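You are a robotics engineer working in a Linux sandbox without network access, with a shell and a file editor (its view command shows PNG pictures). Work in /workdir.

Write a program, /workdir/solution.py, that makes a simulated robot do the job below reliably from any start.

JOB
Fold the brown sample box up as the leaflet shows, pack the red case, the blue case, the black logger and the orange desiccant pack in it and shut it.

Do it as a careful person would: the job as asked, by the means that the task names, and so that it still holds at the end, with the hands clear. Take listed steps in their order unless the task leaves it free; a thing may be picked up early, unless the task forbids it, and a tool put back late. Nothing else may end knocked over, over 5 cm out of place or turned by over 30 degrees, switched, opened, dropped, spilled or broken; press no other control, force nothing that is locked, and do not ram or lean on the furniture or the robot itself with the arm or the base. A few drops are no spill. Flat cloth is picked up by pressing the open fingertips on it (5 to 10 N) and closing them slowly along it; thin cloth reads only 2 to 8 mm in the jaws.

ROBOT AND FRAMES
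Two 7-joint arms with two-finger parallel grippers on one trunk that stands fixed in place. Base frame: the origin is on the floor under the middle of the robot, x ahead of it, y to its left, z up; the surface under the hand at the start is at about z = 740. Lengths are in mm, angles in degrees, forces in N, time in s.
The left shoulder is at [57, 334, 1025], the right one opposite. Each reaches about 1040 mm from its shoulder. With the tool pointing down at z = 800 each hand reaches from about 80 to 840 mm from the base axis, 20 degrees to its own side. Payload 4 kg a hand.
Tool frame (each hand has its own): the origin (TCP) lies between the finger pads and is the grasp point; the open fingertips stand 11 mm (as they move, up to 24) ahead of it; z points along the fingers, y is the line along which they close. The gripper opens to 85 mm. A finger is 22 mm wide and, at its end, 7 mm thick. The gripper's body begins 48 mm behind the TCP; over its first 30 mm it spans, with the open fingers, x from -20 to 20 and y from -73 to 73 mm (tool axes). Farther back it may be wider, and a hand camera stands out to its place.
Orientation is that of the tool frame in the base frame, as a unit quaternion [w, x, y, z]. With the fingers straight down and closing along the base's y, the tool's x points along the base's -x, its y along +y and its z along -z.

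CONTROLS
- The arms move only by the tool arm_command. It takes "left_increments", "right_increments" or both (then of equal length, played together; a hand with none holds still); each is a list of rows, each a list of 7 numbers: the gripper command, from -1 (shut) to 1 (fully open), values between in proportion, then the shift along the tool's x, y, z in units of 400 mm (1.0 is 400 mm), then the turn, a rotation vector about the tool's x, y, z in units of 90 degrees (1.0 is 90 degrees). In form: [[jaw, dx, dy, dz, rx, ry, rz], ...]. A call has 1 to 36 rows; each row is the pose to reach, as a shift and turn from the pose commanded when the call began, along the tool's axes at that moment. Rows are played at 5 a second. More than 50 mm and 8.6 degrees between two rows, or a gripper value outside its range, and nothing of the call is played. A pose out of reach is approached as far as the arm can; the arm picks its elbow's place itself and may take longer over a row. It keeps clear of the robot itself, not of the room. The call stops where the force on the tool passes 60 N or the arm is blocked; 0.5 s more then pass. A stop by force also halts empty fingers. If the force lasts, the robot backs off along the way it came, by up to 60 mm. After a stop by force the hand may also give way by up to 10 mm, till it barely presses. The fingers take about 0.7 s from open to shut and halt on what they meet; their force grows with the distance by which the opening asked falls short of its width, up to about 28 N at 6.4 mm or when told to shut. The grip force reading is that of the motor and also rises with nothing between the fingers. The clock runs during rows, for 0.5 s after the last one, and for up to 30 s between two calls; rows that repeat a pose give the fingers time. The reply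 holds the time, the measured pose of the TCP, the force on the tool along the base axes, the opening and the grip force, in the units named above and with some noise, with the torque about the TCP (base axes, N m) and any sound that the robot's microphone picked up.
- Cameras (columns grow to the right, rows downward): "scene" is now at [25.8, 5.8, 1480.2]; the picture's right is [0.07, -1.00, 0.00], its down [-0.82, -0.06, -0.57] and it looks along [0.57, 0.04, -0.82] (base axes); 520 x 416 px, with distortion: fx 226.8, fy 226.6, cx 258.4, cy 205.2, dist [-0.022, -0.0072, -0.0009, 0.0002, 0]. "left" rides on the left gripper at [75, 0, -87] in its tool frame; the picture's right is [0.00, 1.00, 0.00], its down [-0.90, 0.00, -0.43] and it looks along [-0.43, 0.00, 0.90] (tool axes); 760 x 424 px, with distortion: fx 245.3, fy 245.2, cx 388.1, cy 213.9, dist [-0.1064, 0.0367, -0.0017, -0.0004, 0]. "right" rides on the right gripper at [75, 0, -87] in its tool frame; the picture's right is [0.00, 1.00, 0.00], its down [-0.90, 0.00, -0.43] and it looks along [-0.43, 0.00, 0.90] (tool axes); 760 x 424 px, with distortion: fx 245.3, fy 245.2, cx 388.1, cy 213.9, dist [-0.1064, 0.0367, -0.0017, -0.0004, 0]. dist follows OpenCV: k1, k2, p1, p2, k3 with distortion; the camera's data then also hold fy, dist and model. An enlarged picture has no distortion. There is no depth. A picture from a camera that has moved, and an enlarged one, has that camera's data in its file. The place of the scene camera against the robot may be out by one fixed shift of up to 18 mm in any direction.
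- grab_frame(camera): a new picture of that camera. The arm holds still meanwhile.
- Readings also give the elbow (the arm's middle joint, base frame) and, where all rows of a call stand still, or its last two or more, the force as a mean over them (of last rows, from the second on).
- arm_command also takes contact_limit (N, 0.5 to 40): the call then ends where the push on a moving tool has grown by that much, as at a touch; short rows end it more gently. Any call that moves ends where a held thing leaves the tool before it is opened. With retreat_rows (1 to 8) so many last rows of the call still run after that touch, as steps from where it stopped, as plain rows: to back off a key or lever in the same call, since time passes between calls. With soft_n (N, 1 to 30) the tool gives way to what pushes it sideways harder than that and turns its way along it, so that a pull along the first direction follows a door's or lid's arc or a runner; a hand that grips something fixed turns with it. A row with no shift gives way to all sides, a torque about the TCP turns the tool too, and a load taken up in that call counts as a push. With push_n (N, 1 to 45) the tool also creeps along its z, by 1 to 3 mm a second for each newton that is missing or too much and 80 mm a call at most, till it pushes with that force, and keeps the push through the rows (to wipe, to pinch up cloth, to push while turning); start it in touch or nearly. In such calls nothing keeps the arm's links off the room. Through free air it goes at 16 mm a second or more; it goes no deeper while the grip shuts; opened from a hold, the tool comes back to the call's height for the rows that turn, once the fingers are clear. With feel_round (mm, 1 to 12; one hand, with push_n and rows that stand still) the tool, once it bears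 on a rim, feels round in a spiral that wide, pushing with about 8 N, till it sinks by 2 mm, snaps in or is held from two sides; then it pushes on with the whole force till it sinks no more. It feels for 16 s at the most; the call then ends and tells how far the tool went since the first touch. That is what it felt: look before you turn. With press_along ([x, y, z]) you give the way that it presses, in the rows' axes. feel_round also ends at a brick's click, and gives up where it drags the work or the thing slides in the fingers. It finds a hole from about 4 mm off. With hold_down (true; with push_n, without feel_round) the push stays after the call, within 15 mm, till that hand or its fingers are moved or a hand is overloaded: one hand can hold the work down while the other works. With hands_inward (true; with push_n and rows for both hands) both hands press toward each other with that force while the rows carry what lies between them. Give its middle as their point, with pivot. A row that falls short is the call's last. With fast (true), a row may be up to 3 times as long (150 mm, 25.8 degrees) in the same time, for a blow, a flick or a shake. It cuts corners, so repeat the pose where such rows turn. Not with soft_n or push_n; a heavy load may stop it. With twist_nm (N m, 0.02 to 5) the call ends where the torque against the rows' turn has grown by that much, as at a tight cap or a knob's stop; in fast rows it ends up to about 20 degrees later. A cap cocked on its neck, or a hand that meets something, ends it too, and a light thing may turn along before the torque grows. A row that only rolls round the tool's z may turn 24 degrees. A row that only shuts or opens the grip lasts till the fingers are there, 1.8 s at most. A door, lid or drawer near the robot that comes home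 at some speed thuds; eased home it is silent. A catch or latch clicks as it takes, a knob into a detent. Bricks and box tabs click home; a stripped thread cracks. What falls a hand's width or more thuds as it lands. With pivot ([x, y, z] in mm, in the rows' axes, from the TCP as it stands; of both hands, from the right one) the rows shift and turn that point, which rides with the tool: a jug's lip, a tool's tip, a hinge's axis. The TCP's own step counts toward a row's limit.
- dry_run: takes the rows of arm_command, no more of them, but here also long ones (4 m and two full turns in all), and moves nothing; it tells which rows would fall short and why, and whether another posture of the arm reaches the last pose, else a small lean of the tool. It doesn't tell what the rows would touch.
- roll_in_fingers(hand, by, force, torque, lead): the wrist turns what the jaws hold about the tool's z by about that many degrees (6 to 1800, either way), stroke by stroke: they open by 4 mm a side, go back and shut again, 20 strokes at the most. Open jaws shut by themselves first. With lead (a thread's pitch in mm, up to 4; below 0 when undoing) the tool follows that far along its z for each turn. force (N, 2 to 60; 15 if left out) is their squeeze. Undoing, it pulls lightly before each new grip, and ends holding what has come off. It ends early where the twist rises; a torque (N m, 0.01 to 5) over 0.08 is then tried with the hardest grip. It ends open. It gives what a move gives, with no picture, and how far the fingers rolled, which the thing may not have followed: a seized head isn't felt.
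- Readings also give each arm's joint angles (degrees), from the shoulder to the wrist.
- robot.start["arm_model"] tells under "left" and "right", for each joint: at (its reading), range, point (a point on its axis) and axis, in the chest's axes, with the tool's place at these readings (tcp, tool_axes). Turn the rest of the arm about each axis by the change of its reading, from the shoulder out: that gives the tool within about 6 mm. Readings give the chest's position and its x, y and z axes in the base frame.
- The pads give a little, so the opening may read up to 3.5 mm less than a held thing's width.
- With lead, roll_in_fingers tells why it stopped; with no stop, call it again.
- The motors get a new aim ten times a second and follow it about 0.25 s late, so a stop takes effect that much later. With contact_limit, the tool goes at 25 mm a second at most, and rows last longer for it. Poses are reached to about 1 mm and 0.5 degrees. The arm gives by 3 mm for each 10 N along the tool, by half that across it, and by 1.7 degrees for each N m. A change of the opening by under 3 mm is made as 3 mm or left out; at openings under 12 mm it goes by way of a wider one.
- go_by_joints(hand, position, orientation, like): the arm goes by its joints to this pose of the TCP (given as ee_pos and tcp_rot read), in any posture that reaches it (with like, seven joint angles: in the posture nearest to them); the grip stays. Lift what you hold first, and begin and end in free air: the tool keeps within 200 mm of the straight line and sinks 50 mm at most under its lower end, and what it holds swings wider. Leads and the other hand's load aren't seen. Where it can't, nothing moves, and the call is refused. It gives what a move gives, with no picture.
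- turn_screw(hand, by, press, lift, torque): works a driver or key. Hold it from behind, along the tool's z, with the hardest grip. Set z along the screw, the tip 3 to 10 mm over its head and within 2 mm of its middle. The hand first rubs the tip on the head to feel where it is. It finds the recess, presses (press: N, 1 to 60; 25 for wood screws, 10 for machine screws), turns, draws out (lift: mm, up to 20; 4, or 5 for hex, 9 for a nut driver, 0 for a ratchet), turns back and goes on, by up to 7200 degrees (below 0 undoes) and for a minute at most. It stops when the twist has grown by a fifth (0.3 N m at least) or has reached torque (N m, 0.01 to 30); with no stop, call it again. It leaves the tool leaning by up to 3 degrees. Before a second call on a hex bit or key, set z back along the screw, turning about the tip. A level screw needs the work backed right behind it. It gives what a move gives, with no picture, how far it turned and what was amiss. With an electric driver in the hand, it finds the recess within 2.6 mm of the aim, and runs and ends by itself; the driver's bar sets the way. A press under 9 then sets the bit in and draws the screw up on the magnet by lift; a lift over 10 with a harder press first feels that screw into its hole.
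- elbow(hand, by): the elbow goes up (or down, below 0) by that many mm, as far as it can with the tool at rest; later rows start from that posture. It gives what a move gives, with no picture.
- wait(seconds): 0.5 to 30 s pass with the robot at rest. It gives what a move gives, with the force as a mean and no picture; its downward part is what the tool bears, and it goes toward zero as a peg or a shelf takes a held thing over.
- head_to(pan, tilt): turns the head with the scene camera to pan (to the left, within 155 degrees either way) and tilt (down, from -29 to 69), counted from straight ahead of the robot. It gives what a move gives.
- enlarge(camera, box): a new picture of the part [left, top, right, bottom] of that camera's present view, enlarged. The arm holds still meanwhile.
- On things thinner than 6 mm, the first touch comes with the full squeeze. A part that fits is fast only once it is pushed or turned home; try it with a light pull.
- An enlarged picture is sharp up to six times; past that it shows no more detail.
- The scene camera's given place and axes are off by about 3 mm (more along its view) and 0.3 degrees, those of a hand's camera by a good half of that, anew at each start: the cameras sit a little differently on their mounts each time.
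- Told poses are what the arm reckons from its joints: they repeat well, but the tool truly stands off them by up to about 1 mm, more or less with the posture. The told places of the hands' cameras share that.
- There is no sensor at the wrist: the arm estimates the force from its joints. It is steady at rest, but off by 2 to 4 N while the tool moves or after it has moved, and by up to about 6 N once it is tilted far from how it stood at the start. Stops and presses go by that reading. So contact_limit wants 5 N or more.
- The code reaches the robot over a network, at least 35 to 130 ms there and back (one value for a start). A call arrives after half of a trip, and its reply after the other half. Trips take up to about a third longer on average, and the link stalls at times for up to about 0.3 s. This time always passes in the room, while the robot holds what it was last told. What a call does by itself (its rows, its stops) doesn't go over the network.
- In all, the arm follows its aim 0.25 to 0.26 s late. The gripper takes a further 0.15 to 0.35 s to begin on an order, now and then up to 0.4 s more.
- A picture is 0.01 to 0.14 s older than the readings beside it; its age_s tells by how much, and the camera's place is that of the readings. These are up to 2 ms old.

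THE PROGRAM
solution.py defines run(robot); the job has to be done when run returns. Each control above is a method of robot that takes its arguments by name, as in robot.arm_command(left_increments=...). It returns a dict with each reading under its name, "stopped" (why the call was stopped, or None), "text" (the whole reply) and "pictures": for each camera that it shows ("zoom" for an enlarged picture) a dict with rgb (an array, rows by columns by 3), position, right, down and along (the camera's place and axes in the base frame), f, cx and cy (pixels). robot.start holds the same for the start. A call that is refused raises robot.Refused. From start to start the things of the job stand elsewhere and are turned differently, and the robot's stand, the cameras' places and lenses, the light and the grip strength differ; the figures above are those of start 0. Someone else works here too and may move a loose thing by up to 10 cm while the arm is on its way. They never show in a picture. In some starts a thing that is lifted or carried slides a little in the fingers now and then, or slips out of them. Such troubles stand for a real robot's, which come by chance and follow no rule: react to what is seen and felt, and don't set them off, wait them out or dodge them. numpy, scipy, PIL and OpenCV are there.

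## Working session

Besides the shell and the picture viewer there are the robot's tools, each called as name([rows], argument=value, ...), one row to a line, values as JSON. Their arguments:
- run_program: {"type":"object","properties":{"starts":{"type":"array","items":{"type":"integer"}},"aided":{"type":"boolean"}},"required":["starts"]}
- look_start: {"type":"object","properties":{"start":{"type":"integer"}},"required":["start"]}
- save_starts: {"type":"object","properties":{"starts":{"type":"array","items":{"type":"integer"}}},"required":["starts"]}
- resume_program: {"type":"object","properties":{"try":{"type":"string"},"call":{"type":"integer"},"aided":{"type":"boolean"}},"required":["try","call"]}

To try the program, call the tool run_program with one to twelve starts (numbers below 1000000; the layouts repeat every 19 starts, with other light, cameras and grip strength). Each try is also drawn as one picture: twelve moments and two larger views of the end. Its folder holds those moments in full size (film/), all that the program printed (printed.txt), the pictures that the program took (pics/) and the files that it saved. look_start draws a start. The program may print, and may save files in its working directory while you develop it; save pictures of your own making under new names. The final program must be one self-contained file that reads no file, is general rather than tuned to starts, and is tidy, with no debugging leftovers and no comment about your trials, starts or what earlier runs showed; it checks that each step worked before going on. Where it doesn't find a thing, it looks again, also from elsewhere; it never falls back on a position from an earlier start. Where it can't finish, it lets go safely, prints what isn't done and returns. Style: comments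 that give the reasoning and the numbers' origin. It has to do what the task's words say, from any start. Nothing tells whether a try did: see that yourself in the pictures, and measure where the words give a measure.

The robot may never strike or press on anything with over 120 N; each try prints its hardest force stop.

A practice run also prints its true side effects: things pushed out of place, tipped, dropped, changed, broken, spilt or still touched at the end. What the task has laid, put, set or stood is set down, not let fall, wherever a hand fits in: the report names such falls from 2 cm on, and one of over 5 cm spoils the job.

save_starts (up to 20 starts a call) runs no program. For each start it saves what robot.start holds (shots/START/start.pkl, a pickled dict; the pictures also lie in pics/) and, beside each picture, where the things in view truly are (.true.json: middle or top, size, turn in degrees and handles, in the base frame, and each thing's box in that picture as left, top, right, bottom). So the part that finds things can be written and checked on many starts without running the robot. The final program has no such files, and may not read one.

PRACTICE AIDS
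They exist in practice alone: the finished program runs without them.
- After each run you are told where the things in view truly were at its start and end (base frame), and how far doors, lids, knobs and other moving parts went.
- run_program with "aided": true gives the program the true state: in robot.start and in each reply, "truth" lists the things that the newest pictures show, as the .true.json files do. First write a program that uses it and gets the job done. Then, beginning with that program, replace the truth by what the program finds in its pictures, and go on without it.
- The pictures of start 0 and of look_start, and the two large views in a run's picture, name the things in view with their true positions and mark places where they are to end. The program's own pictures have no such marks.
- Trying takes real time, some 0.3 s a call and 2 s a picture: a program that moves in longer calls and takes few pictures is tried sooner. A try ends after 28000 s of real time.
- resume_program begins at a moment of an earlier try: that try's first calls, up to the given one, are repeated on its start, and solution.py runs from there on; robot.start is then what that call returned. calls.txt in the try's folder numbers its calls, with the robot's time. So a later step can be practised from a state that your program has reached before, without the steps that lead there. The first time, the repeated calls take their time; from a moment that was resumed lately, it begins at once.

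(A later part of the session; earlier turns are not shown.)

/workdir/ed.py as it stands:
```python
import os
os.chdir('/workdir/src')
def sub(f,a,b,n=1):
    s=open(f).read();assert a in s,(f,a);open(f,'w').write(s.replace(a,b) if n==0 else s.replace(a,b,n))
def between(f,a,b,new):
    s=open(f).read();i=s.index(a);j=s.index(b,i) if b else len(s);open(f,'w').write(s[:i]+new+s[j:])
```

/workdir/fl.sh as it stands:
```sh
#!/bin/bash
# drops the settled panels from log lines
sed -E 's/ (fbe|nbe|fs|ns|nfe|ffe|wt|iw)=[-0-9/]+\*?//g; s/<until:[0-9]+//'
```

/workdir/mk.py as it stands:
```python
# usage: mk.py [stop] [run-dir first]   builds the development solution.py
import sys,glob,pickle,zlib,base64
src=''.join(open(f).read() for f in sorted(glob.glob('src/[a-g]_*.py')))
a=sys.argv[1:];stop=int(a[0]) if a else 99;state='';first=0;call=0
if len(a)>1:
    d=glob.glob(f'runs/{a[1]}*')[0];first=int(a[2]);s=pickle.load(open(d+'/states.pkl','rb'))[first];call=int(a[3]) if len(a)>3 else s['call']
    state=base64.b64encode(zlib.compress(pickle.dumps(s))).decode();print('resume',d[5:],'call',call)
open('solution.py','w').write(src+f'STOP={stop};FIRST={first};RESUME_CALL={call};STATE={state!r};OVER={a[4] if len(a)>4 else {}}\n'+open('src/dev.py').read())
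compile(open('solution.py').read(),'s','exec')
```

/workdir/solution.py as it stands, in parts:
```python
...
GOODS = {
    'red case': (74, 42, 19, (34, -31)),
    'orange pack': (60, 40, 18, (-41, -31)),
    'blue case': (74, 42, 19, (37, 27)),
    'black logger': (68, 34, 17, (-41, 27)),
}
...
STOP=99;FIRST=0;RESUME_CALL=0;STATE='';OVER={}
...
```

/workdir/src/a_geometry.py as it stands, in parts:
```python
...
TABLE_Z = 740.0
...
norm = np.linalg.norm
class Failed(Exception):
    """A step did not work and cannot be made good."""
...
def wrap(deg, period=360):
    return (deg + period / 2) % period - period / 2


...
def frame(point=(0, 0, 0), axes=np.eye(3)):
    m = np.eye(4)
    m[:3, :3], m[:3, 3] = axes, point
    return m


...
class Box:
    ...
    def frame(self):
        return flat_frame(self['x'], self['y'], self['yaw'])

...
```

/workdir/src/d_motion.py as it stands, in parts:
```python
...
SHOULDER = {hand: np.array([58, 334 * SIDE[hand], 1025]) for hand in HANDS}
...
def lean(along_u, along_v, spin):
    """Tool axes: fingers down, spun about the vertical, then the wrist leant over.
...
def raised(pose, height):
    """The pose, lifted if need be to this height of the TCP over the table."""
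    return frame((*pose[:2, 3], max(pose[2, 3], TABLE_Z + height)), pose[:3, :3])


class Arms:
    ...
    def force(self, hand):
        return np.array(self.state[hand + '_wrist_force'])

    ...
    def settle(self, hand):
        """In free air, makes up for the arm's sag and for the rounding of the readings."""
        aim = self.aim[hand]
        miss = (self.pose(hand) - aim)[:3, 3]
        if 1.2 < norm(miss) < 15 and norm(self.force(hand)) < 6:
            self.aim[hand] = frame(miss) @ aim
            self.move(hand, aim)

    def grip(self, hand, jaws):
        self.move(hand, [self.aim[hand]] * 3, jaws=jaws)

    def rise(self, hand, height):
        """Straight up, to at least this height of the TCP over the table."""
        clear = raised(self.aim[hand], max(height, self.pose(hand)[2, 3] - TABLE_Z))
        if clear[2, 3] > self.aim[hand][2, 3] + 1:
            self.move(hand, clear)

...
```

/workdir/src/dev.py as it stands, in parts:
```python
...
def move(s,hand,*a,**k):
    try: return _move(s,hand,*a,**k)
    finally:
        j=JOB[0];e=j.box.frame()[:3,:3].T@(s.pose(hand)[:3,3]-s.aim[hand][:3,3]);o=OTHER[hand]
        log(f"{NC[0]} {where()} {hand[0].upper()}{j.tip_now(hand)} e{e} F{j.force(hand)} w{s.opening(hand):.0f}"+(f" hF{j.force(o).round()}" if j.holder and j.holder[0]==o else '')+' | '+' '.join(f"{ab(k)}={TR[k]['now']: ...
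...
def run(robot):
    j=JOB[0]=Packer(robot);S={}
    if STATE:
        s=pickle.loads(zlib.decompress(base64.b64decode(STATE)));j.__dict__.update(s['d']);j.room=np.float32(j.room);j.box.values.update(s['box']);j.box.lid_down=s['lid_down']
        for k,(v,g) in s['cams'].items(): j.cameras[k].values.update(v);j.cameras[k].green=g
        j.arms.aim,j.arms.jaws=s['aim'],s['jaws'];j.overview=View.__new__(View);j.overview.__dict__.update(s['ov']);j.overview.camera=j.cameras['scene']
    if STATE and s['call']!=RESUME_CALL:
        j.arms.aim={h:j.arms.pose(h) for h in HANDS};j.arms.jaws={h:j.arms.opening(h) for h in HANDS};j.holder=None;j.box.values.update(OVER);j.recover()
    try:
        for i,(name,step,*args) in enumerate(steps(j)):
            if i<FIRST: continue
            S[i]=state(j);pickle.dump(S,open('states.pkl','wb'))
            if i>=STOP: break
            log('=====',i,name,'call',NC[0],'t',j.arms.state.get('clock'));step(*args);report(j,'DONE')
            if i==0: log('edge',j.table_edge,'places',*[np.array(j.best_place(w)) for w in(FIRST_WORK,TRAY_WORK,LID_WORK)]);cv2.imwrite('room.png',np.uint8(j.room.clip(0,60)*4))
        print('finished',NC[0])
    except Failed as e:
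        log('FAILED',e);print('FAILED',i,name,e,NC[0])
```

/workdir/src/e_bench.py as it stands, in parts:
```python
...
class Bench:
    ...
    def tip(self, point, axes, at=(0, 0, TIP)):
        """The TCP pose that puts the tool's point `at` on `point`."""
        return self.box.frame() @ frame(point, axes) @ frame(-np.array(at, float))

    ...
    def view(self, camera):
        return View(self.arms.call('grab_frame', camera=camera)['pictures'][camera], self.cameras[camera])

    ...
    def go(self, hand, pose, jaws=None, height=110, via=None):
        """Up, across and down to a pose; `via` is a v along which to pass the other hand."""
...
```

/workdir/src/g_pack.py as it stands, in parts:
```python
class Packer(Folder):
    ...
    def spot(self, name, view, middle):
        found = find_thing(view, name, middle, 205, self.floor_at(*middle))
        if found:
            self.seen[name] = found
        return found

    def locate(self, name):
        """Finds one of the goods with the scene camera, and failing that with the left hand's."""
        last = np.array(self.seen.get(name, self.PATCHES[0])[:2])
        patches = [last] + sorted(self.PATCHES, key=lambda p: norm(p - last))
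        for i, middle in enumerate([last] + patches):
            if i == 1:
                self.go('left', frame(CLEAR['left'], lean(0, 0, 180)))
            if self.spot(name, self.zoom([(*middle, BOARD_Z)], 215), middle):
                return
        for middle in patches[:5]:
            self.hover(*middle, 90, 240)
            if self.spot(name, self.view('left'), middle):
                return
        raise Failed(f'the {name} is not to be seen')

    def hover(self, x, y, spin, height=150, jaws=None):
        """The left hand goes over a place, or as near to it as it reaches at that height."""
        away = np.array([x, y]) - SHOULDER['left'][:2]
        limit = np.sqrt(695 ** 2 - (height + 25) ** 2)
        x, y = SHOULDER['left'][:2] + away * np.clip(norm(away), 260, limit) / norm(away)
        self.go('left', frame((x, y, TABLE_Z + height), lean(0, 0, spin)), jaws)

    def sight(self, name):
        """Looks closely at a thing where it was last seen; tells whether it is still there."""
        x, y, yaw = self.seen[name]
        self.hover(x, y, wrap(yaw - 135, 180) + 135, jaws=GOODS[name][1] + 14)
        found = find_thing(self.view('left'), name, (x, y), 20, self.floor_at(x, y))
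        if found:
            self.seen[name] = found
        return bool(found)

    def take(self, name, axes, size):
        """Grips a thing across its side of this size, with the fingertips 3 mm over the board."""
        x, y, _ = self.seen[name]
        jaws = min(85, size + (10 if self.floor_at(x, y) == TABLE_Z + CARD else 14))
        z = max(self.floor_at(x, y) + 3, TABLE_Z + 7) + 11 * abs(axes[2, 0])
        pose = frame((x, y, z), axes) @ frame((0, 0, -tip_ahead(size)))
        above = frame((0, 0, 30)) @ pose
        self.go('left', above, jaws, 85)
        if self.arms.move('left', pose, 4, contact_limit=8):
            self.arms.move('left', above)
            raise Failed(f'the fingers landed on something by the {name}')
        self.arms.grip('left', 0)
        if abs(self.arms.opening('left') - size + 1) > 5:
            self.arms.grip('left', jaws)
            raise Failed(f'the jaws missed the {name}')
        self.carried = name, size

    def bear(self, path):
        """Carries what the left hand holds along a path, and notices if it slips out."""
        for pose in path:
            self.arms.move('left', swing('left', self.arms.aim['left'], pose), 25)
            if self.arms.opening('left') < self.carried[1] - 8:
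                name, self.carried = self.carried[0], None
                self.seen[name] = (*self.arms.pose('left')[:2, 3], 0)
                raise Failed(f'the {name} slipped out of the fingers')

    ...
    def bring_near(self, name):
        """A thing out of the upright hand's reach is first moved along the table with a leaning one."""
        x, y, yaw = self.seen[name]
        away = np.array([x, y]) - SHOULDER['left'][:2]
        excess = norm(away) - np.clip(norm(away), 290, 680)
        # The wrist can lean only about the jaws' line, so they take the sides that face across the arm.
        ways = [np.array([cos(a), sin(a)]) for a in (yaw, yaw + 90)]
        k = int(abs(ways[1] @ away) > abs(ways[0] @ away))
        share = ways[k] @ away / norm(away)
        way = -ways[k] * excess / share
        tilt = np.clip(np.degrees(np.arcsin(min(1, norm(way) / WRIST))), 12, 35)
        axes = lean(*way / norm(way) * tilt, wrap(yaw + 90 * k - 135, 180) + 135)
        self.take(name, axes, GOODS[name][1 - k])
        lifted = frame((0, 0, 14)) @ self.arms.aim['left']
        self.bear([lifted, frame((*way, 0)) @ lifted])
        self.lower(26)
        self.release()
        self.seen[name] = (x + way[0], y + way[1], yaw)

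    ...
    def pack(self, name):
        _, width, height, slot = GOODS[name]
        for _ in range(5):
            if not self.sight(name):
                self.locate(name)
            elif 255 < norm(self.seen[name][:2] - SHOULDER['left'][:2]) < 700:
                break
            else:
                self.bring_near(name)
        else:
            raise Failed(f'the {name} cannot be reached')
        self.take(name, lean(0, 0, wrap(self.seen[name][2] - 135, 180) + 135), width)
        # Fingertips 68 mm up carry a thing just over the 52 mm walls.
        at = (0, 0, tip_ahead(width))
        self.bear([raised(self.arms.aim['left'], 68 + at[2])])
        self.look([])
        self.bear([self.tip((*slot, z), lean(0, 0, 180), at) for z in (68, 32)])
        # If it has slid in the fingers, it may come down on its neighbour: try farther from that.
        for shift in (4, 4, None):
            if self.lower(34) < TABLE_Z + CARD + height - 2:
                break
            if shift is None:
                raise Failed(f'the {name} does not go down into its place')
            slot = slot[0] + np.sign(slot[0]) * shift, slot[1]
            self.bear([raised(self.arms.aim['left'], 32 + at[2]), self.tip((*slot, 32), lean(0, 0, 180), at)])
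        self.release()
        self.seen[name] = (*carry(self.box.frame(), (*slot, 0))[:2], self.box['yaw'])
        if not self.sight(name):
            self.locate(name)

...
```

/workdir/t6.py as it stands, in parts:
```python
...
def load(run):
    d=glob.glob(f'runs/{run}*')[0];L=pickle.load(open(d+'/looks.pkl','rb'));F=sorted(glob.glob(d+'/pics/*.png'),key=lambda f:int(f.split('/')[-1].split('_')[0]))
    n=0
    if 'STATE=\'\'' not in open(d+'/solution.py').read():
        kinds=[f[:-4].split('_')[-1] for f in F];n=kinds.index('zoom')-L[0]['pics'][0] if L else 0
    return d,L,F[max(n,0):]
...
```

View /workdir/runs/045_start6/film.png

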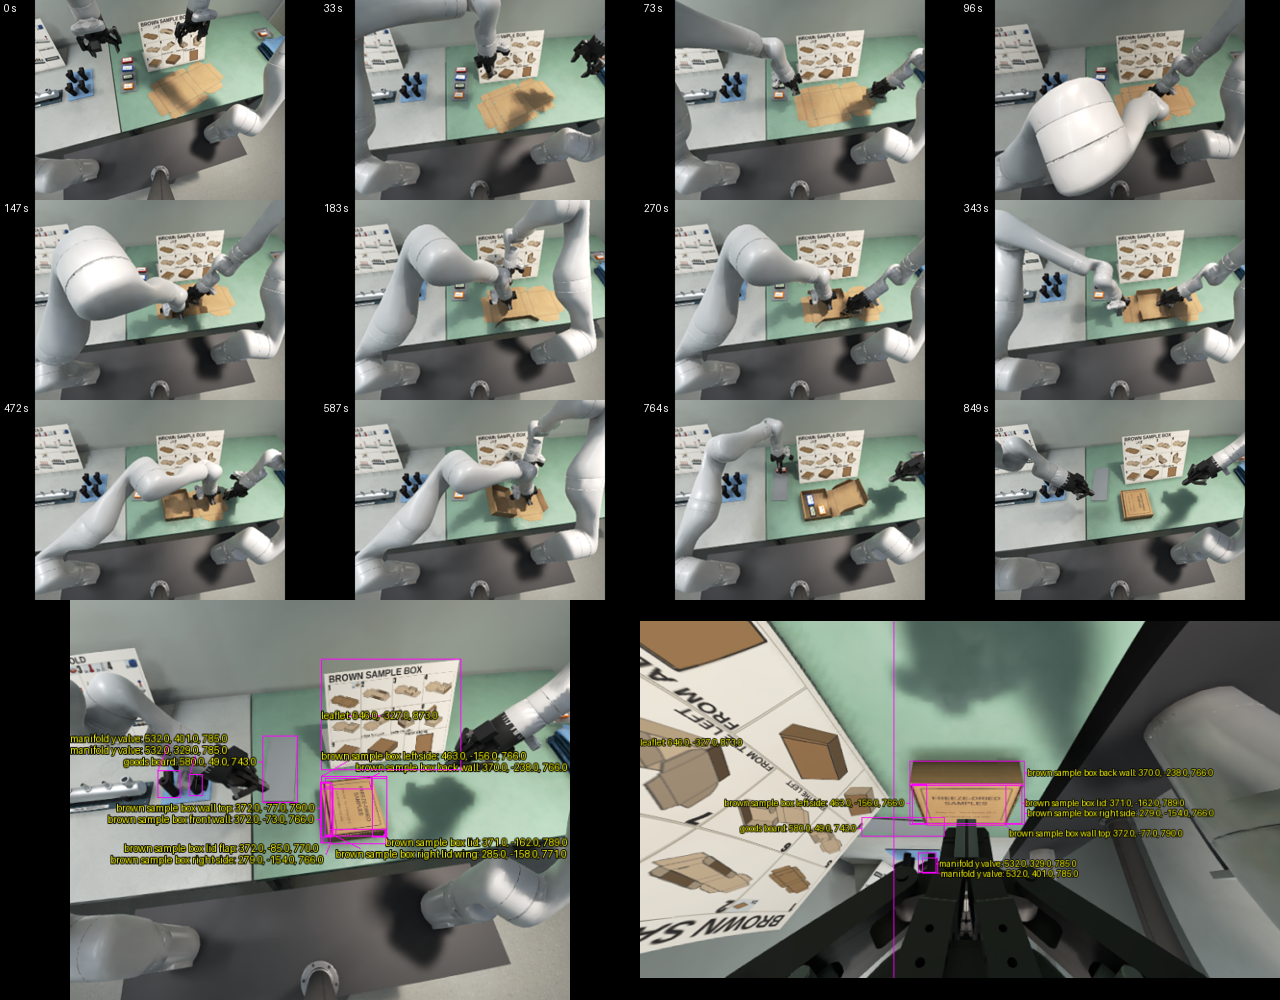

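```bash
cd /workdir && ls runs/045_start6/pics | grep -v json | tail -32 | tr '\n' ' '; echo; awk '$1>=405' runs/045_start6/log.txt | grep -E "^[0-9]+ " | awk '$1>=405' | ./fl.sh | sed -E 's/\[ +/[/g; s/ +/ /g' | cut -c1-170
```

```text
410_zoom.png 411_zoom.png 412_zoom.png 413_zoom.png 414_zoom.png 416_zoom.png 417_zoom.png 418_zoom.png 419_zoom.png 421_left.png 427_zoom.png 436_left.png 439_left.png 444_zoom.png 453_left.png 455_left.png 460_zoom.png 468_left.png 470_left.png 476_zoom.png 484_left.png 486_zoom.png 487_left.png 497_zoom.png 498_left.png 499_right.png 502_zoom.png 503_left.png 504_right.png 516_zoom.png 517_left.png 518_right.png 
405 go:739<hover:1307 L[-40.1 27. 126.2] e[1. 0. 0.2] F[-1.6 1.8 -0.1] w48 | bw=30 flap=54 fw=89
406 FIND black logger [331.5 -132. 0. ] true [331.0, -132.0, 751.0] -180.0 tilt 0
407 go:739<hover:1307 L[248. 202.3 125.8] e[0.5 0.2 -0.2] F[-1.6 -1.6 0. ] w56 | fw=96 flap=54 fw=89 lid=3 nw=95
408 FIND blue case [616.1 45. 78. ] true [616.0, 44.0, 755.0] 78.0 tilt 0
409 go:739<take:1325 L[246.7 201.8 36.3] e[0.3 0.1 -0.9] F[-0.4 -1.2 0.6] w56 | fw=96 flap=54 fw=89 lid=3 nw=95
410 take:1326<pack:1391 L[246.8 201.7 6.8] e[0.4 -0. -0.4] F[0.1 -0.6 0.6] w56 | fw=96 flap=54 fw=89 lid=3 nw=95
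411 take:1329<pack:1391 L[246.9 201.7 7.1] e[0.5 -0. -0.1] F[0.2 -0.4 0.5] w42 | fw=96 flap=54 fw=89 lid=3 nw=95
412 bear:1338<pack:1394 L[247.2 201.7 66.1] e[0.8 -0. -0.1] F[-1.7 0.1 -1.7] w42 | fw=96 flap=54 fw=89 lid=3 nw=95
413 LOOK pack:1395 0.2s at [370.6 -157.8 0.3] ERR[0.6 0.2 0.3] n229 r0.35 fw=89/89 bw=32 lid=0/3 flap=54/54 nw=95/95 fw=98/96
414 bear:1338<pack:1396 L[38.3 27.6 66.1] e[1.3 0.5 -0.1] F[-1.2 0.6 -0.5] w42 | bw=30 fw=89
415 bear:1338<pack:1396 L[37. 26.9 30.1] e[0. -0.1 -0.1] F[-1.3 0.9 1.8] w42 | bw=30 fw=89
416 lower:1346<pack:1399 L[38.1 26.5 4.1] e[1.1 -0.5 0. ] F[-0.5 0.2 1.2] w42 | bw=30 fw=89
417 release:1350<pack:1405 L[38. 26.4 4.2] e[1. -0.6 0.1] F[-0.8 -1. 1. ] w51 | bw=30 fw=89
418 release:1352<pack:1405 L[37.6 27.4 66.5] e[0.6 0.4 0.5] F[-1.4 -0.3 -1.5] w51 | bw=30 fw=89
419 go:733<hover:1307 L[37.8 27.2 85.4] e[0.9 0.2 -0.6] F[-0.4 -0.7 0. ] w51 | bw=30 flap=54 fw=89
420 go:739<hover:1307 L[37.6 27.3 125.9] e[0.6 0.3 -0.1] F[-0.7 0.4 0.2] w56 | bw=30 flap=54 fw=89
421 FIND blue case [409.5 -130.6 0. ] true [409.0, -130.0, 752.0] -180.0 tilt 0
422 go:739<hover:1307 L[297.2 203. 125.5] e[0.7 0. -0.5] F[-0.7 -1. 0. ] w56 | fw=96 flap=54 lid=3 nw=95
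423 FIND red case [687.5 35.9 85. ] true [687.0, 35.0, 755.0] 85.0 tilt 0
424 go:739<take:1325 L[318.5 191.6 36.4] e[0.6 -0.5 -0.8] F[-0.5 0.5 0.2] w56 | fw=96 flap=54 lid=3 nw=95
425 take:1326<pack:1391 L[319.5 192.2 6.6] e[1.6 0.1 -0.6] F[0.1 -0. 0.6] w56 | fw=96 flap=54 lid=3 nw=95
426 take:1329<pack:1391 L[318.6 192.2 7.1] e[0.8 0. -0.1] F[-0.2 -0.9 0.3] w42 | fw=96 flap=54 fw=89 lid=3 nw=95
427 bear:1338<pack:1394 L[317.8 192.4 66.3] e[-0.1 0.3 0.1] F[-0.9 -0.2 -1. ] w42 | fw=96 flap=54 lid=3 nw=95
428 LOOK pack:1395 0.1s at [370.9 -156.5 0.5] ERR[0.9 0.5 -0.5] n225 r0.32 fw=89 bw=33 lid=0/3 flap=54/54 nw=95/95 fw=98/96
429 bear:1338<pack:1396 L[34.2 -31.2 65.7] e[0.2 -0.2 -0.5] F[-1. -0.3 -1. ] w42 | bw=30 fw=96 fw=89
430 bear:1338<pack:1396 L[34.8 -31.4 30. ] e[0.8 -0.4 -0.2] F[-1.5 -0.4 1.1] w42 | bw=30 fw=89
431 lower:1346<pack:1399 L[35.3 -31.5 3.2] e[1.4 -0.4 0. ] F[-0.9 0. 1.7] w42 | bw=30 fw=89
432 release:1350<pack:1405 L[34.5 -31.4 3.3] e[0.6 -0.3 0.1] F[-0.7 -0.3 0.2] w51 | bw=30 fw=89
433 release:1352<pack:1405 L[34.5 -31. 66.3] e[0.6 0.1 0.3] F[-1.3 0.6 -0.8] w51 | bw=30 fw=96 fw=89
434 go:733<hover:1307 L[34.8 -30.9 85.8] e[0.9 0.1 -0.2] F[-1.5 0.1 -0.8] w51 | bw=30 fw=96 fw=89
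435 go:739<hover:1307 L[35.1 -30.9 126.2] e[1.1 0. 0.2] F[-1.3 -0.5 -0.4] w56 | bw=30 fw=96 flap=54 fw=89
436 FIND red case [406.7 -188.2 0. ] true [406.0, -188.0, 752.0] -180.0 tilt 0
436 DONE at [370.9 -156.5 0.5] ERR[0.9 0.5 -0.5] n225 r0.32 fw=89/89 bw=33/30 lid=0/3 flap=54/54 nw=95/95 fw=98/96
437 go:739<tuck_lid_in:1234 L[45.7 85.7 66.8] e[0.7 -0.3 0.5] F[-0.8 0.3 0.3] w0 | flap=54 fw=89
439 LOOK tuck_lid_in:1235 0.2s at [371.1 -157.1 0.5] ERR[1.1 -0.1 -0.5] n277 r0.39 fw=91/89 bw=33 flap=55/54 nw=95 fw=98
440 tuck_lid_in:1236 L[45.6 85.5 48.8] e[0.7 -0.4 4.5] F[-3.6 1.2 9.1] w0 | flap=54 fw=90
441 go:733<tuck_lid_in:1237 R[-1.8 -381.7 200.8] e[0.2 0. 0.5] F[1.3 0.6 -3. ] w0 | flap=54 fw=89
442 go:739<tuck_lid_in:1237 R[-14.6 -330.8 14.1] e[0.4 -0.8 0. ] F[1.6 -1.4 -1.5] w0 | flap=54 fw=89 lid=3
443 tuck_lid_in:1238 R[-15.7 -83.6 130.2] e[-0.6 -0.9 -1.5] F[1.8 -3.4 -2.1] w0 | fw=96 flap=54 fw=89 lid=12 nw=95
445 tuck_lid_in:1241 R[-15.5 -23. 102.2] e[-0.5 -1.1 -1. ] F[1.8 -3.6 0.1] w0 | bw=90 fw=96 flap=54 fw=89 lid=49 nw=95
446 tuck_lid_in:1242 L[45.8 125. 150.2] e[0.8 -0. 0.2] F[-1.4 -0.4 -1.5] w0 | bw=90 fw=96 flap=54 lid=49 nw=95
447 tuck_lid_in:1243 R[-15. -14.2 91.6] e[-0. -0.8 -0.4] F[2.6 -3.2 0.5] w0 | bw=90 fw=96 flap=54 lid=58 nw=95
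450 LOOK tuck_lid_in:1244 0.6s at [370.9 -155.1 0.6] ERR[0.9 -0.1 0.6] n284 r0.34 fw=91 bw=91/90 lid=58/58 flap=53/54 nw=95/95 fw=98/96
451 tuck_lid_in:1246 L[15.7 81.5 109.2] e[0.8 0.5 0.7] F[0.1 0.2 2.1] w0 | bw=90 fw=96 flap=62 fw=89 lid=61 nw=95
452 tuck_lid_in:1247 R[-15.6 -112.6 38.7] e[-0.6 -1.4 -1.3] F[1.5 -2.6 -1.1] w0 | bw=90 fw=96 flap=62 fw=89 lid=61
455 LOOK tuck_lid_in:1248 0.7s at [371.4 -157.1 0.2] ERR[1.4 -1.1 0.2] n297 r0.38 fw=91/89 bw=91/90 lid=61/61 flap=51/62* nw=95 fw=99/96
456 tuck_lid_in:1249 R[-15.6 -92.5 39. ] e[-0.6 -1.2 -1. ] F[1.9 -0.1 0.8] w0 | bw=90 flap=62 fw=89 lid=61 nw=95
457 tuck_lid_in:1251 L[16.2 79.5 53. ] e[1.2 0.7 0.2] F[-0.8 2.4 1.1] w0 | bw=88 flap=98 fw=89 lid=81
458 tuck_lid_in:1252 L[15. 99. 51.6] e[0.1 0.3 -0.2] F[-0.9 -0.9 -0.9] w0 | bw=87 flap=92 fw=89 lid=82
459 tuck_lid_in:1254 L[15.6 54.7 80.6] e[0.7 -0.3 0.6] F[-0.7 -1.5 1.7] w0 | bw=86 fw=96 flap=92 fw=89 lid=83
460 tuck_lid_in:1255 L[15.5 55. 53.3] e[0.5 -0. 0.3] F[-1.6 -0.9 1.6] w0 | bw=87 flap=87 fw=89 lid=93
462 tuck_lid_in:1257 L[15.6 54.8 110.5] e[0.6 -0.2 0.5] F[-0.9 -0.8 -1.1] w0 | bw=87 flap=87 fw=89 lid=93 nw=94
463 tuck_lid_in:1258 R[-15.6 -117.4 39.3] e[-0.6 -1.1 -0.7] F[1.5 -0.8 -0.7] w0 | bw=87 flap=87 fw=89 lid=93
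464 go:739<park:746 L[0.8 229.8 190.4] e[0.8 -0.2 0.4] F[-0. -1.3 -0.9] w0 | bw=87 fw=95 flap=87 lid=93 nw=94
465 go:733<park:746 R[-15. -116.6 109.3] e[0. -0.3 -1. ] F[1.5 -1.2 -1.1] w0 | bw=87 fw=95 flap=87 lid=93 nw=94
466 go:739<park:746 R[-0.1 -230.5 189.7] e[-0.1 -0.5 -0.3] F[0.6 -2.2 -1.2] w0 | bw=87 flap=87 fw=89 lid=93
469 LOOK tuck_lid_in:1261 0.7s at [371.9 -155.1 -0.6] ERR[0.9 -0.1 0.4] n438 r0.43 fw=90/89 bw=88/87 lid=89/93 flap=84/87 nw=95 fw=98
469 DONE at [371.9 -155.1 -0.6] ERR[0.9 -0.1 0.4] n438 r0.43 fw=90/89 bw=88/87 lid=89/93 flap=84/87 nw=95 fw=98
```

```bash
cd /workdir && python3 - <<'E'
from PIL import Image
d='runs/045_start6/pics/'
n=['470_left','476_zoom','486_zoom','487_left','497_zoom','499_right','502_zoom','504_right','516_zoom']
W=Image.new('RGB',(1500,1050))
for i,k in enumerate(n):
    im=Image.open(d+k+'.png');im.thumbnail((500,350));W.paste(im,(i%3*500,i//3*350))
W.save('v/a.png')
E
```

```text
(no output)
```

View /workdir/v/a.png

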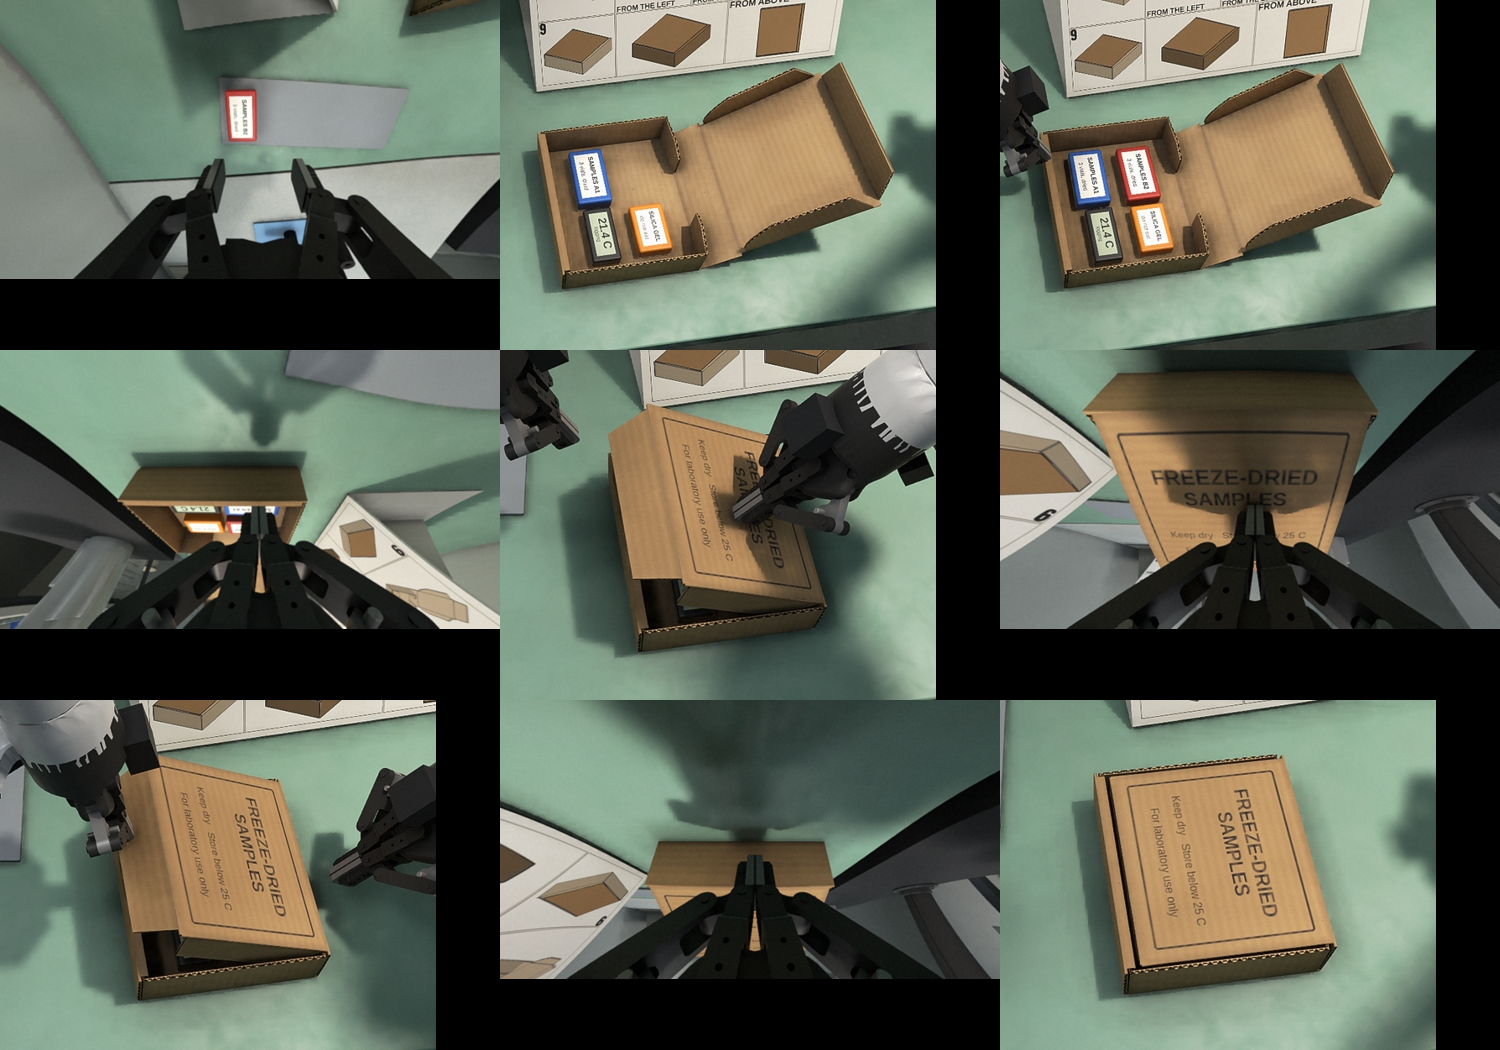

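```bash
cd /workdir && python3 - <<'E'
import pickle,glob,json
s=pickle.load(open(glob.glob('shots/6/start.pkl')[0],'rb'))
m=s['arm_model']['left']
print(m if not isinstance(m,dict) else {k:v for k,v in m.items()})
for n in range(19):
    f=glob.glob(f'shots/{n}/**/*scene*.true.json',recursive=True)
    if not f: continue
    T=json.load(open(f[0]));T=T if isinstance(T,list) else T.get('things',T)
    o=[]
    for t in T:
        if t['name'] in('leaflet','goods board','red case','blue case','black logger','orange desiccant pack'):
            o.append(f"{t['name'][:3]}{[int(c) for c in t['centre'][:2]]}{t['yaw']:.0f}")
            if n==0: print(t)
    print(n,*o)
E
head -30 feas.py
```

```text
{'at': [17.39, 22.18, -21.92, 75.11, 8.14, 84.23, 141.31], 'range': [[-175.0, 175.0], [-126.0, 126.0], [-175.0, 175.0], [2.0, 145.0], [-175.0, 175.0], [-117.0, 117.0], [-175.0, 175.0]], 'point': [[60.0, 330.0, -128.4], [61.6, 335.1, 0.0], [139.3, 317.5, 194.8], [211.2, 288.8, 390.5], [369.3, 154.2, 370.5], [451.5, 88.3, 359.8], [451.4, 88.1, 192.4]], 'axis': [[0.0, 0.0, -1.0], [0.2989, 0.9543, 0.0], [0.3602, -0.1128, 0.926], [0.6072, 0.782, -0.1409], [0.777, -0.6214, -0.1005], [0.6246, 0.781, -0.0001], [-0.0001, -0.0001, -1.0]], 'slides': [False, False, False, False, False, False, False], 'tcp': [451.4, 88.1, 50.3], 'tool_axes': [[-1.0, -0.0007, 0.0001], [-0.0007, 1.0, -0.0001], [-0.0001, -0.0001, -1.0]]}
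{'name': 'red case', 'centre': [706.0, 182.0, 755.0], 'size': [74.0, 42.0, 19.0], 'yaw': 55.0, 'tilt': 0, 'foot_top_z': [746.0, 765.0], 'box': [218, 159, 237, 174]}
{'name': 'blue case', 'centre': [649.0, 226.0, 755.0], 'size': [74.0, 42.0, 19.0], 'yaw': 48.0, 'tilt': 0, 'foot_top_z': [746.0, 765.0], 'box': [205, 168, 224, 185]}
{'name': 'black logger', 'centre': [593.0, 270.0, 754.0], 'size': [68.0, 34.0, 17.0], 'yaw': 54.0, 'tilt': 0, 'foot_top_z': [746.0, 763.0], 'box': [193, 179, 211, 194]}
{'name': 'orange desiccant pack', 'centre': [536.0, 314.0, 755.0], 'size': [60.0, 40.0, 18.0], 'yaw': 50.0, 'tilt': 0, 'foot_top_z': [746.0, 764.0], 'box': [178, 188, 196, 204]}
{'name': 'goods board', 'centre': [621.0, 248.0, 743.0], 'size': [104.0, 284.0, 6.0], 'yaw': 52.0, 'tilt': 0, 'foot_top_z': [740.0, 746.0], 'box': [174, 159, 242, 211]}
0 red[706, 182]55 blu[649, 226]48 bla[593, 270]54 ora[536, 314]50 goo[621, 248]52
1 red[476, 166]-88 blu[548, 165]-95 bla[620, 164]-89 ora[692, 163]-93 lea[776, -190]-101
2 red[422, 135]-79 blu[494, 145]-86 bla[565, 155]-80 ora[636, 165]-84 goo[529, 150]-82
3 red[633, 176]100 blu[562, 167]93 bla[490, 157]99 ora[419, 148]95 goo[526, 162]97
4 red[733, 135]82 blu[662, 148]75 bla[592, 162]81 ora[521, 176]77 goo[627, 155]79
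5 red[508, 195]-79 blu[579, 205]-86 bla[650, 215]-80 ora[721, 226]-84
6 red[687, 35]85 blu[616, 44]78 bla[544, 54]84 ora[473, 63]80 lea[655, -294]-89 goo[580, 49]82
7 red[574, 129]-86 blu[646, 130]-93 bla[718, 132]-87 ora[790, 134]-91 lea[763, -198]-90 goo[682, 131]-89
8 red[558, 140]-67 blu[626, 164]-74 bla[693, 189]-68 ora[761, 213]-72
9 red[601, 157]-106 blu[669, 133]-113 bla[737, 109]-107 ora[805, 85]-111 goo[703, 121]-109
10 red[432, 126]-74 blu[502, 143]-81 bla[572, 159]-75 ora[642, 176]-79 lea[739, -205]-88
11 red[420, 85]-64 blu[486, 114]-71 bla[552, 142]-65 ora[618, 171]-69 goo[519, 128]-67 lea[754, -249]-92
12 red[340, 157]-63 blu[406, 186]-70 bla[472, 215]-64 ora[538, 243]-68 goo[439, 200]-66
13 red[383, 114]-98 blu[454, 100]-105 bla[524, 86]-99 ora[595, 73]-103 goo[489, 93]-101 lea[725, -254]-95
14 red[357, 148]-78 blu[428, 159]-85 bla[499, 170]-79 ora[571, 180]-83 lea[721, -207]-87 goo[464, 164]-81
15 red[588, 73]97 blu[516, 68]90 bla[445, 63]96 ora[373, 59]92 lea[656, -283]-104 goo[480, 66]94
16 red[456, 88]-88 blu[528, 87]-95 bla[600, 86]-89 ora[672, 84]-93
17 red[271, 187]-80 blu[342, 195]-87 bla[414, 203]-81 ora[485, 212]-85 lea[669, -165]-86
18 red[416, 157]-92 blu[487, 151]-99 bla[559, 144]-93 ora[631, 138]-97 goo[523, 148]-95
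from lib import *
G={'sides':[('L',(-148,-5,5),(-14,0)),('L',(-55,45,20),(-10,10)),('R',(0,-10,0),(0,-20)),('L',(0,10,0),(0,20)),('R',(148,5,5),(14,0)),('R',(55,-45,20),(10,-10))],
'bears':[('L',(0,10,0),(0,20)),('R',(155,-105,9),(15,-15)),('R',(-150,-105,9),(0,-30)),('R',(-150,-105,110),(0,-30)),('R',(-70,-45,9),(13,-30))],
'front':[('R',(0,-35,0),(0,-36)),('L',(155,108,9),(15,15)),('L',(155,108,110),(15,15)),('L',(-150,108,9),(0,15)),('L',(0,195,0),(0,14)),('L',(0,70,15),(0,0)),('L',(0,70,130),(0,0)),('R',(-65,78,50),(-22,-28)),('R',(-65,0,80),(-22,-28))],
'back':[('L',(0,-225,0),(0,20)),('L',(0,-225,130),(0,20)),('R',(0,-330,0),(0,-14)),('R',(0,-81,220),(0,0)),('R',(135,-215,0),(14,0)),('R',(-135,-215,0),(-14,-42)),('R',(-135,-215,110),(-14,-42))],
'pack':[('L',(36,-31,9),(0,0)),('L',(36,-31,100),(0,0))],
'shut':[('R',(-15,-330,14),(0,-35)),('R',(-15,-13,92),(0,-35)),('L',(45,86,50),(0,25)),('L',(15,55,110),(0,15))]}
S={'L':np.array([59,335,1025]),'R':np.array([59,-335,1025])}
for n,ps in G.items():
    o=n
    for x in(340,375,420,460,480):
        ok=[]
        for y in range(-330,-40,5):
            d=[np.linalg.norm(np.array([x,y,740])+p-334*lean(*l)[:,2]-S[h]) for h,p,l in ps]
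            if min(d)>265 and max(d)<712: ok.append(y)
        o+=f'  x{x}:'+(f'{ok[0]}..{ok[-1]}'+('*' if len(ok)!=(ok[-1]-ok[0])//5+1 else '') if ok else 'none')
    print(o)
```

```bash
cd /workdir && sed -n '/===== 17/,/===== 18/p' runs/045_start9/log.txt | sed -E 's/\[ +/[/g; s/ +/ /g; s/\|.*//' | cut -c1-150 | grep -vE "bear|release:|lower" | head -70
```

```text
===== 17 pack the goods call 366 t 668.1
367 FIND red case None true [601.0, 157.0, 755.0] -106.0 tilt 0
368 go:739<locate:1293 L[-9.3 488.3 286.6] e[0.6 -0.1 0.6] F[0. 0.1 -0.3] w0 
369 FIND red case [608. 158. 73.] true [601.0, 157.0, 755.0] -106.0 tilt 0
370 FIND orange pack None true [805.0, 85.0, 755.0] -111.0 tilt 0
371 go:739<locate:1293 L[-9.3 488.3 286.5] e[0.6 -0.1 0.5] F[0.1 0.1 0. ] w0 
372 FIND orange pack None true [805.0, 85.0, 755.0] -111.0 tilt 0
373 FIND orange pack None true [805.0, 85.0, 755.0] -111.0 tilt 0
374 FIND orange pack [807.2 83.7 68. ] true [805.0, 85.0, 755.0] -111.0 tilt 0
375 FIND blue case None true [669.0, 133.0, 755.0] -113.0 tilt 0
376 go:739<locate:1293 L[-9.3 488.3 286.5] e[0.6 -0.1 0.5] F[0.1 -0.1 0.1] w0 
377 FIND blue case None true [669.0, 133.0, 755.0] -113.0 tilt 0
378 FIND blue case None true [669.0, 133.0, 755.0] -113.0 tilt 0
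379 FIND blue case [671.2 132.2 66. ] true [669.0, 133.0, 755.0] -113.0 tilt 0
380 FIND black logger None true [737.0, 109.0, 754.0] -107.0 tilt 0
381 go:739<locate:1293 L[-9.3 488.3 286.5] e[0.6 -0.1 0.5] F[0.1 -0. 0. ] w0 
382 FIND black logger None true [737.0, 109.0, 754.0] -107.0 tilt 0
383 FIND black logger None true [737.0, 109.0, 754.0] -107.0 tilt 0
384 FIND black logger [739.4 107.8 72. ] true [737.0, 109.0, 754.0] -107.0 tilt 0
385 go:739<hover:1307 L[195.7 303.7 125.6] e[-0. -0.3 -0.4] F[-0.9 -0.1 -1.3] w56 
386 FIND red case [601.1 156.8 73. ] true [601.0, 157.0, 755.0] -106.0 tilt 0
387 go:739<take:1325 L[188.6 302.1 36.6] e[-0.2 -0.8 -0.6] F[-1.1 1. -0.9] w57 
388 take:1326<pack:1391 L[189. 302.5 6.6] e[0.2 -0.3 -0.6] F[-0.2 -1.9 1.5] w56 
389 take:1329<pack:1391 L[189. 302.5 6.9] e[0.2 -0.3 -0.3] F[0.1 -1.9 1.5] w42 
391 LOOK pack:1395<until:995 0.2s at [416. -147.6 0.7] ERR[0. -0.6 -0.3] n240 r0.38 fw=89 wt=92/93 iw=88 bw=33 lid=0/5 flap=53/51 ns=94 nfe=86 nbe=84 
 ! 394 ["stopped in row 16 (left hand): the force on the tool changed by as much as was asked; the commanded pose now lies on the row's line, as far a
397 go:733<hover:1307 L[33.8 -31.4 85.9] e[-0.1 -0.4 -0.1] F[-0. -0.3 0.3] w51 
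398 go:739<hover:1307 L[34.1 -31.4 126.7] e[0.2 -0.4 0.7] F[-0.6 1.6 -2.2] w55 
399 FIND red case [450.4 -179.2 1. ] true [451.0, -179.0, 752.0] 1.0 tilt 0
400 go:739<hover:1307 L[259. 276.6 125.7] e[0.3 0.1 -0.3] F[0.8 -2.1 -0.6] w55 
401 FIND blue case [669.3 132.9 66. ] true [669.0, 133.0, 755.0] -113.0 tilt 0
402 go:739<take:1325 L[256.7 277.2 37.5] e[-0.1 -0.1 0.3] F[0.1 -1. 0.8] w55 
403 take:1326<pack:1391 L[256.7 277. 7. ] e[-0.1 -0.3 -0.2] F[-1.4 -1.6 -0.3] w55 
404 take:1329<pack:1391 L[256.8 276.9 7.5] e[-0. -0.4 0.3] F[-1.2 -1.7 -0.2] w42 
406 LOOK pack:1395<until:995 0.2s at [416. -147.6 0.7] ERR[0. -0.6 -0.3] n237 r0.39 fw=89 wt=92 iw=88 bw=33 lid=0/5 flap=53/51 ns=94 nfe=87 nbe=84 nw=
 ! 409 ["stopped in row 16 (left hand): the force on the tool changed by as much as was asked; the commanded pose now lies on the row's line, as far a
412 go:733<hover:1307 L[36.9 26.6 85.8] e[-0.1 -0.5 -0.2] F[0.4 -0.8 -1.4] w51 
413 go:739<hover:1307 L[37.3 27. 126.3] e[0.3 -0.1 0.3] F[1.5 -0.7 -1.7] w55 
414 FIND blue case [453.2 -121.6 0. ] true [453.0, -121.0, 752.0] 1.0 tilt 0
415 go:739<hover:1307 L[283.7 266.5 125.7] e[0.1 0.2 -0.3] F[-1. -0.3 -0.9] w48 
416 FIND black logger [737.1 108.6 72. ] true [737.0, 109.0, 754.0] -107.0 tilt 0
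417 go:739<take:1325 L[325.2 251.6 34.5] e[-0.3 -0.1 0.2] F[0.8 -0.1 -0.3] w83 
418 take:1326<bring_near:1366 L[325.8 251.8 3.6] e[0.3 0.1 -0.7] F[1.4 2.1 -0.9] w83 
419 take:1329<bring_near:1366 L[325.9 251.8 7.9] e[0.4 0.1 3.6] F[2.6 3.1 6. ] w0 
420 take:1331<bring_near:1366 L[325.8 252. 7.7] e[0.4 0.3 3.4] F[1.7 1.1 0.8] w82 
421 let_go:797<recover:1003 L[325.8 252. 7.7] e[0.4 0.3 3.4] F[1.8 1. 0.8] w85 
422 let_go:798<recover:1003 L[325.3 250.8 206.4] e[-0.3 -0.9 -0.1] F[1.1 -1.8 -1.2] w85 
423 let_go:798<recover:1003 R[1.5 -381.1 210.2] e[0.3 -0.3 -0.1] F[0.1 0.2 -1.3] w0 
424 go:739<park:746 L[0.4 229.9 190.6] e[0.4 -0.2 0.6] F[0.8 0.5 3.1] w85 
425 go:739<park:746 R[1.5 -230.1 188.7] e[1.3 -0.1 -1.3] F[-0.9 1. -1.7] w0 
426 settle:580<go:742 R[-0.1 -230.1 190.6] e[-0.3 -0. 0.6] F[-1. 0.1 -1.7] w0 
429 LOOK recover:1007<recover:1414 0.4s at [415.9 -148.2 0.5] ERR[-0.1 -1.2 -0.5] n400 r0.46 fw=89/89 wt=92/93 iw=88/86 bw=33/29 lid=0/5 flap=53/51 ns
431 go:739<hover:1307 L[282.8 267.6 126.1] e[-0.2 -0.1 0.1] F[-1.1 0.6 -1.4] w48 
432 FIND black logger None true [706.0, 117.0, 754.0] -111.0 tilt 0
433 FIND black logger [708.5 116.3 68. ] true [706.0, 117.0, 754.0] -111.0 tilt 0
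434 go:739<hover:1307 L[282.3 266.4 126.5] e[-0.1 0.2 0.5] F[-0.1 -0.9 0.1] w48 
435 FIND black logger [705.7 117.4 68. ] true [706.0, 117.0, 754.0] -111.0 tilt 0
436 go:739<take:1325 L[292.1 263. 38.3] e[-0.1 0.1 0.1] F[0.2 -0.8 -0.5] w48 
437 take:1326<pack:1391 L[292.3 263.3 8.3] e[0.1 0.4 0.1] F[0.2 0.7 1. ] w48 
438 take:1329<pack:1391 L[292.2 263.5 8.3] e[0. 0.6 0.1] F[0.3 0.8 1.3] w34 
440 LOOK pack:1395<until:995 0.2s at [415.9 -147.7 0.7] ERR[-0.1 -0.7 -0.3] n237 r0.39 fw=89 wt=92 iw=88 bw=33/29 lid=0/5 flap=53/51 ns=93 nfe=86 nbe=
 ! 443 ["stopped in row 16 (left hand): the force on the tool changed by as much as was asked; the commanded pose now lies on the row's line, as far a
446 go:733<hover:1307 L[-40.5 27.1 86. ] e[0.5 -0. 0. ] F[-0.2 -0.5 -1.6] w42 
447 go:739<hover:1307 L[-40.8 26.7 126. ] e[0.2 -0.4 0. ] F[1. 0.4 -0.3] w48 
448 FIND black logger [375.1 -122.7 1. ] true [375.0, -122.0, 751.0] 1.0 tilt 0
449 go:739<hover:1307 L[283.2 264.9 125.4] e[0.1 -0.1 -0.6] F[-0. -0.5 -1.3] w54 
450 FIND orange pack [814.6 98. 72. ] true [810.0, 98.0, 755.0] -108.0 tilt 0
451 go:739<take:1325 L[404.5 240.2 38.9] e[1.1 -0.1 3. ] F[-1.3 1.4 1.3] w74 
452 settle:580<go:742 L[402.6 240. 32.4] e[-0.6 -0.3 -3.5] F[-1.4 0.9 -0.6] w74 
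453 take:1326<bring_near:1366 L[402.1 240. 2.1] e[-1.1 -0.3 -3.8] F[0.3 0.3 0.4] w74 
```

```bash
cd /workdir && python3 - <<'E'
from ed import *
sub('d_motion.py','''        aim = self.aim[hand]
        miss = (self.pose(hand) - aim)[:3, 3]
        if 1.2 < norm(miss) < 15 and norm(self.force(hand)) < 6:
            self.aim[hand] = frame(miss) @ aim
            self.move(hand, aim)
''','''        aim = self.aim[hand]
        for _ in range(2):       # a stretched arm is still creeping when it is first read
            miss = (self.pose(hand) - aim)[:3, 3]
            if 1.2 < norm(miss) < 15 and norm(self.force(hand)) < 6:
                self.aim[hand] = frame(miss) @ aim
                self.move(hand, aim)
''')
between('g_pack.py','''        for middle in patches[:5]:''','''    def sight(''','''        for middle in patches[:5]:
            self.hover(*middle, 90, 310)        # over the leaflet, which is 270 mm high
            if self.spot(name, self.view('left'), middle):
                return
        raise Failed(f'the {name} is not to be seen')

    def spin_for(self, x, y, yaw, camera=60):
        """The spin that closes the jaws across `yaw`, with the camera about so many degrees left of
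        the arm's line: there it is clear of the leaflet, and joint 7 is clear of its ends."""
        dx, dy = (x, y) - SHOULDER['left'][:2]
        middle = min(215, 180 + camera + np.degrees(np.arctan2(dy, dx)))
        return middle + wrap(yaw - middle, 180)

    def corner(self, pose):
        """Where the left hand turns on its way to a pose, so as to pass in front of the leaflet."""
        right, left = sorted((self.arms.aim['left'], pose), key=lambda m: m[1, 3])
        x, y, z = left[:3, 3]
        return frame((min(x, right[0, 3]) if y > right[1, 3] + 70 else x, y, max(z, right[2, 3])), left[:3, :3])

    def hover(self, x, y, yaw, height=150, jaws=None):
        """The left hand goes over a place, or as near to it as it reaches at that height."""
        away = np.array([x, y]) - SHOULDER['left'][:2]
        limit = np.sqrt(695 ** 2 - (height + 25) ** 2)
        x, y = SHOULDER['left'][:2] + away * np.clip(norm(away), 260, limit) / norm(away)
        pose = frame((x, y, TABLE_Z + height), lean(0, 0, self.spin_for(x, y, yaw)))
        self.arms.rise('left', height)
        self.go('left', raised(self.corner(pose), height), jaws)
        self.go('left', pose)

''')
sub('g_pack.py',"self.hover(x, y, wrap(yaw - 135, 180) + 135, jaws=GOODS[name][1] + 14)","self.hover(x, y, yaw, jaws=GOODS[name][1] + 14)")
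sub('g_pack.py','''        self.arms.grip('left', 0)
        if abs(''','''        # 12 mm short gives the full squeeze; shut on nothing, the tips would swing down on the board.
        self.arms.grip('left', size - 12)
        if abs(''')
sub('g_pack.py',"self.carried[1] - 8:","self.carried[1] - 7:")
sub('g_pack.py',"wrap(yaw + 90 * k - 135, 180) + 135)","self.spin_for(x, y, yaw + 90 * k, camera=0))")
sub('g_pack.py',"lean(0, 0, wrap(self.seen[name][2] - 135, 180) + 135)","lean(0, 0, self.spin_for(*self.seen[name]))")
sub('g_pack.py','''        self.bear([self.tip((*slot, z), lean(0, 0, 180), at) for z in (68, 32)])''','''        over, inside = (self.tip((*slot, z), lean(0, 0, 180), at) for z in (68, 32))
        self.bear([self.corner(over), over, inside])''')
sub('dev.py',"            if i<FIRST: continue\n","            if i<FIRST or (STOP==50 and i not in(0,1,17)): continue\n")
E
python3 mk.py 50
```

```text
(no output)
```

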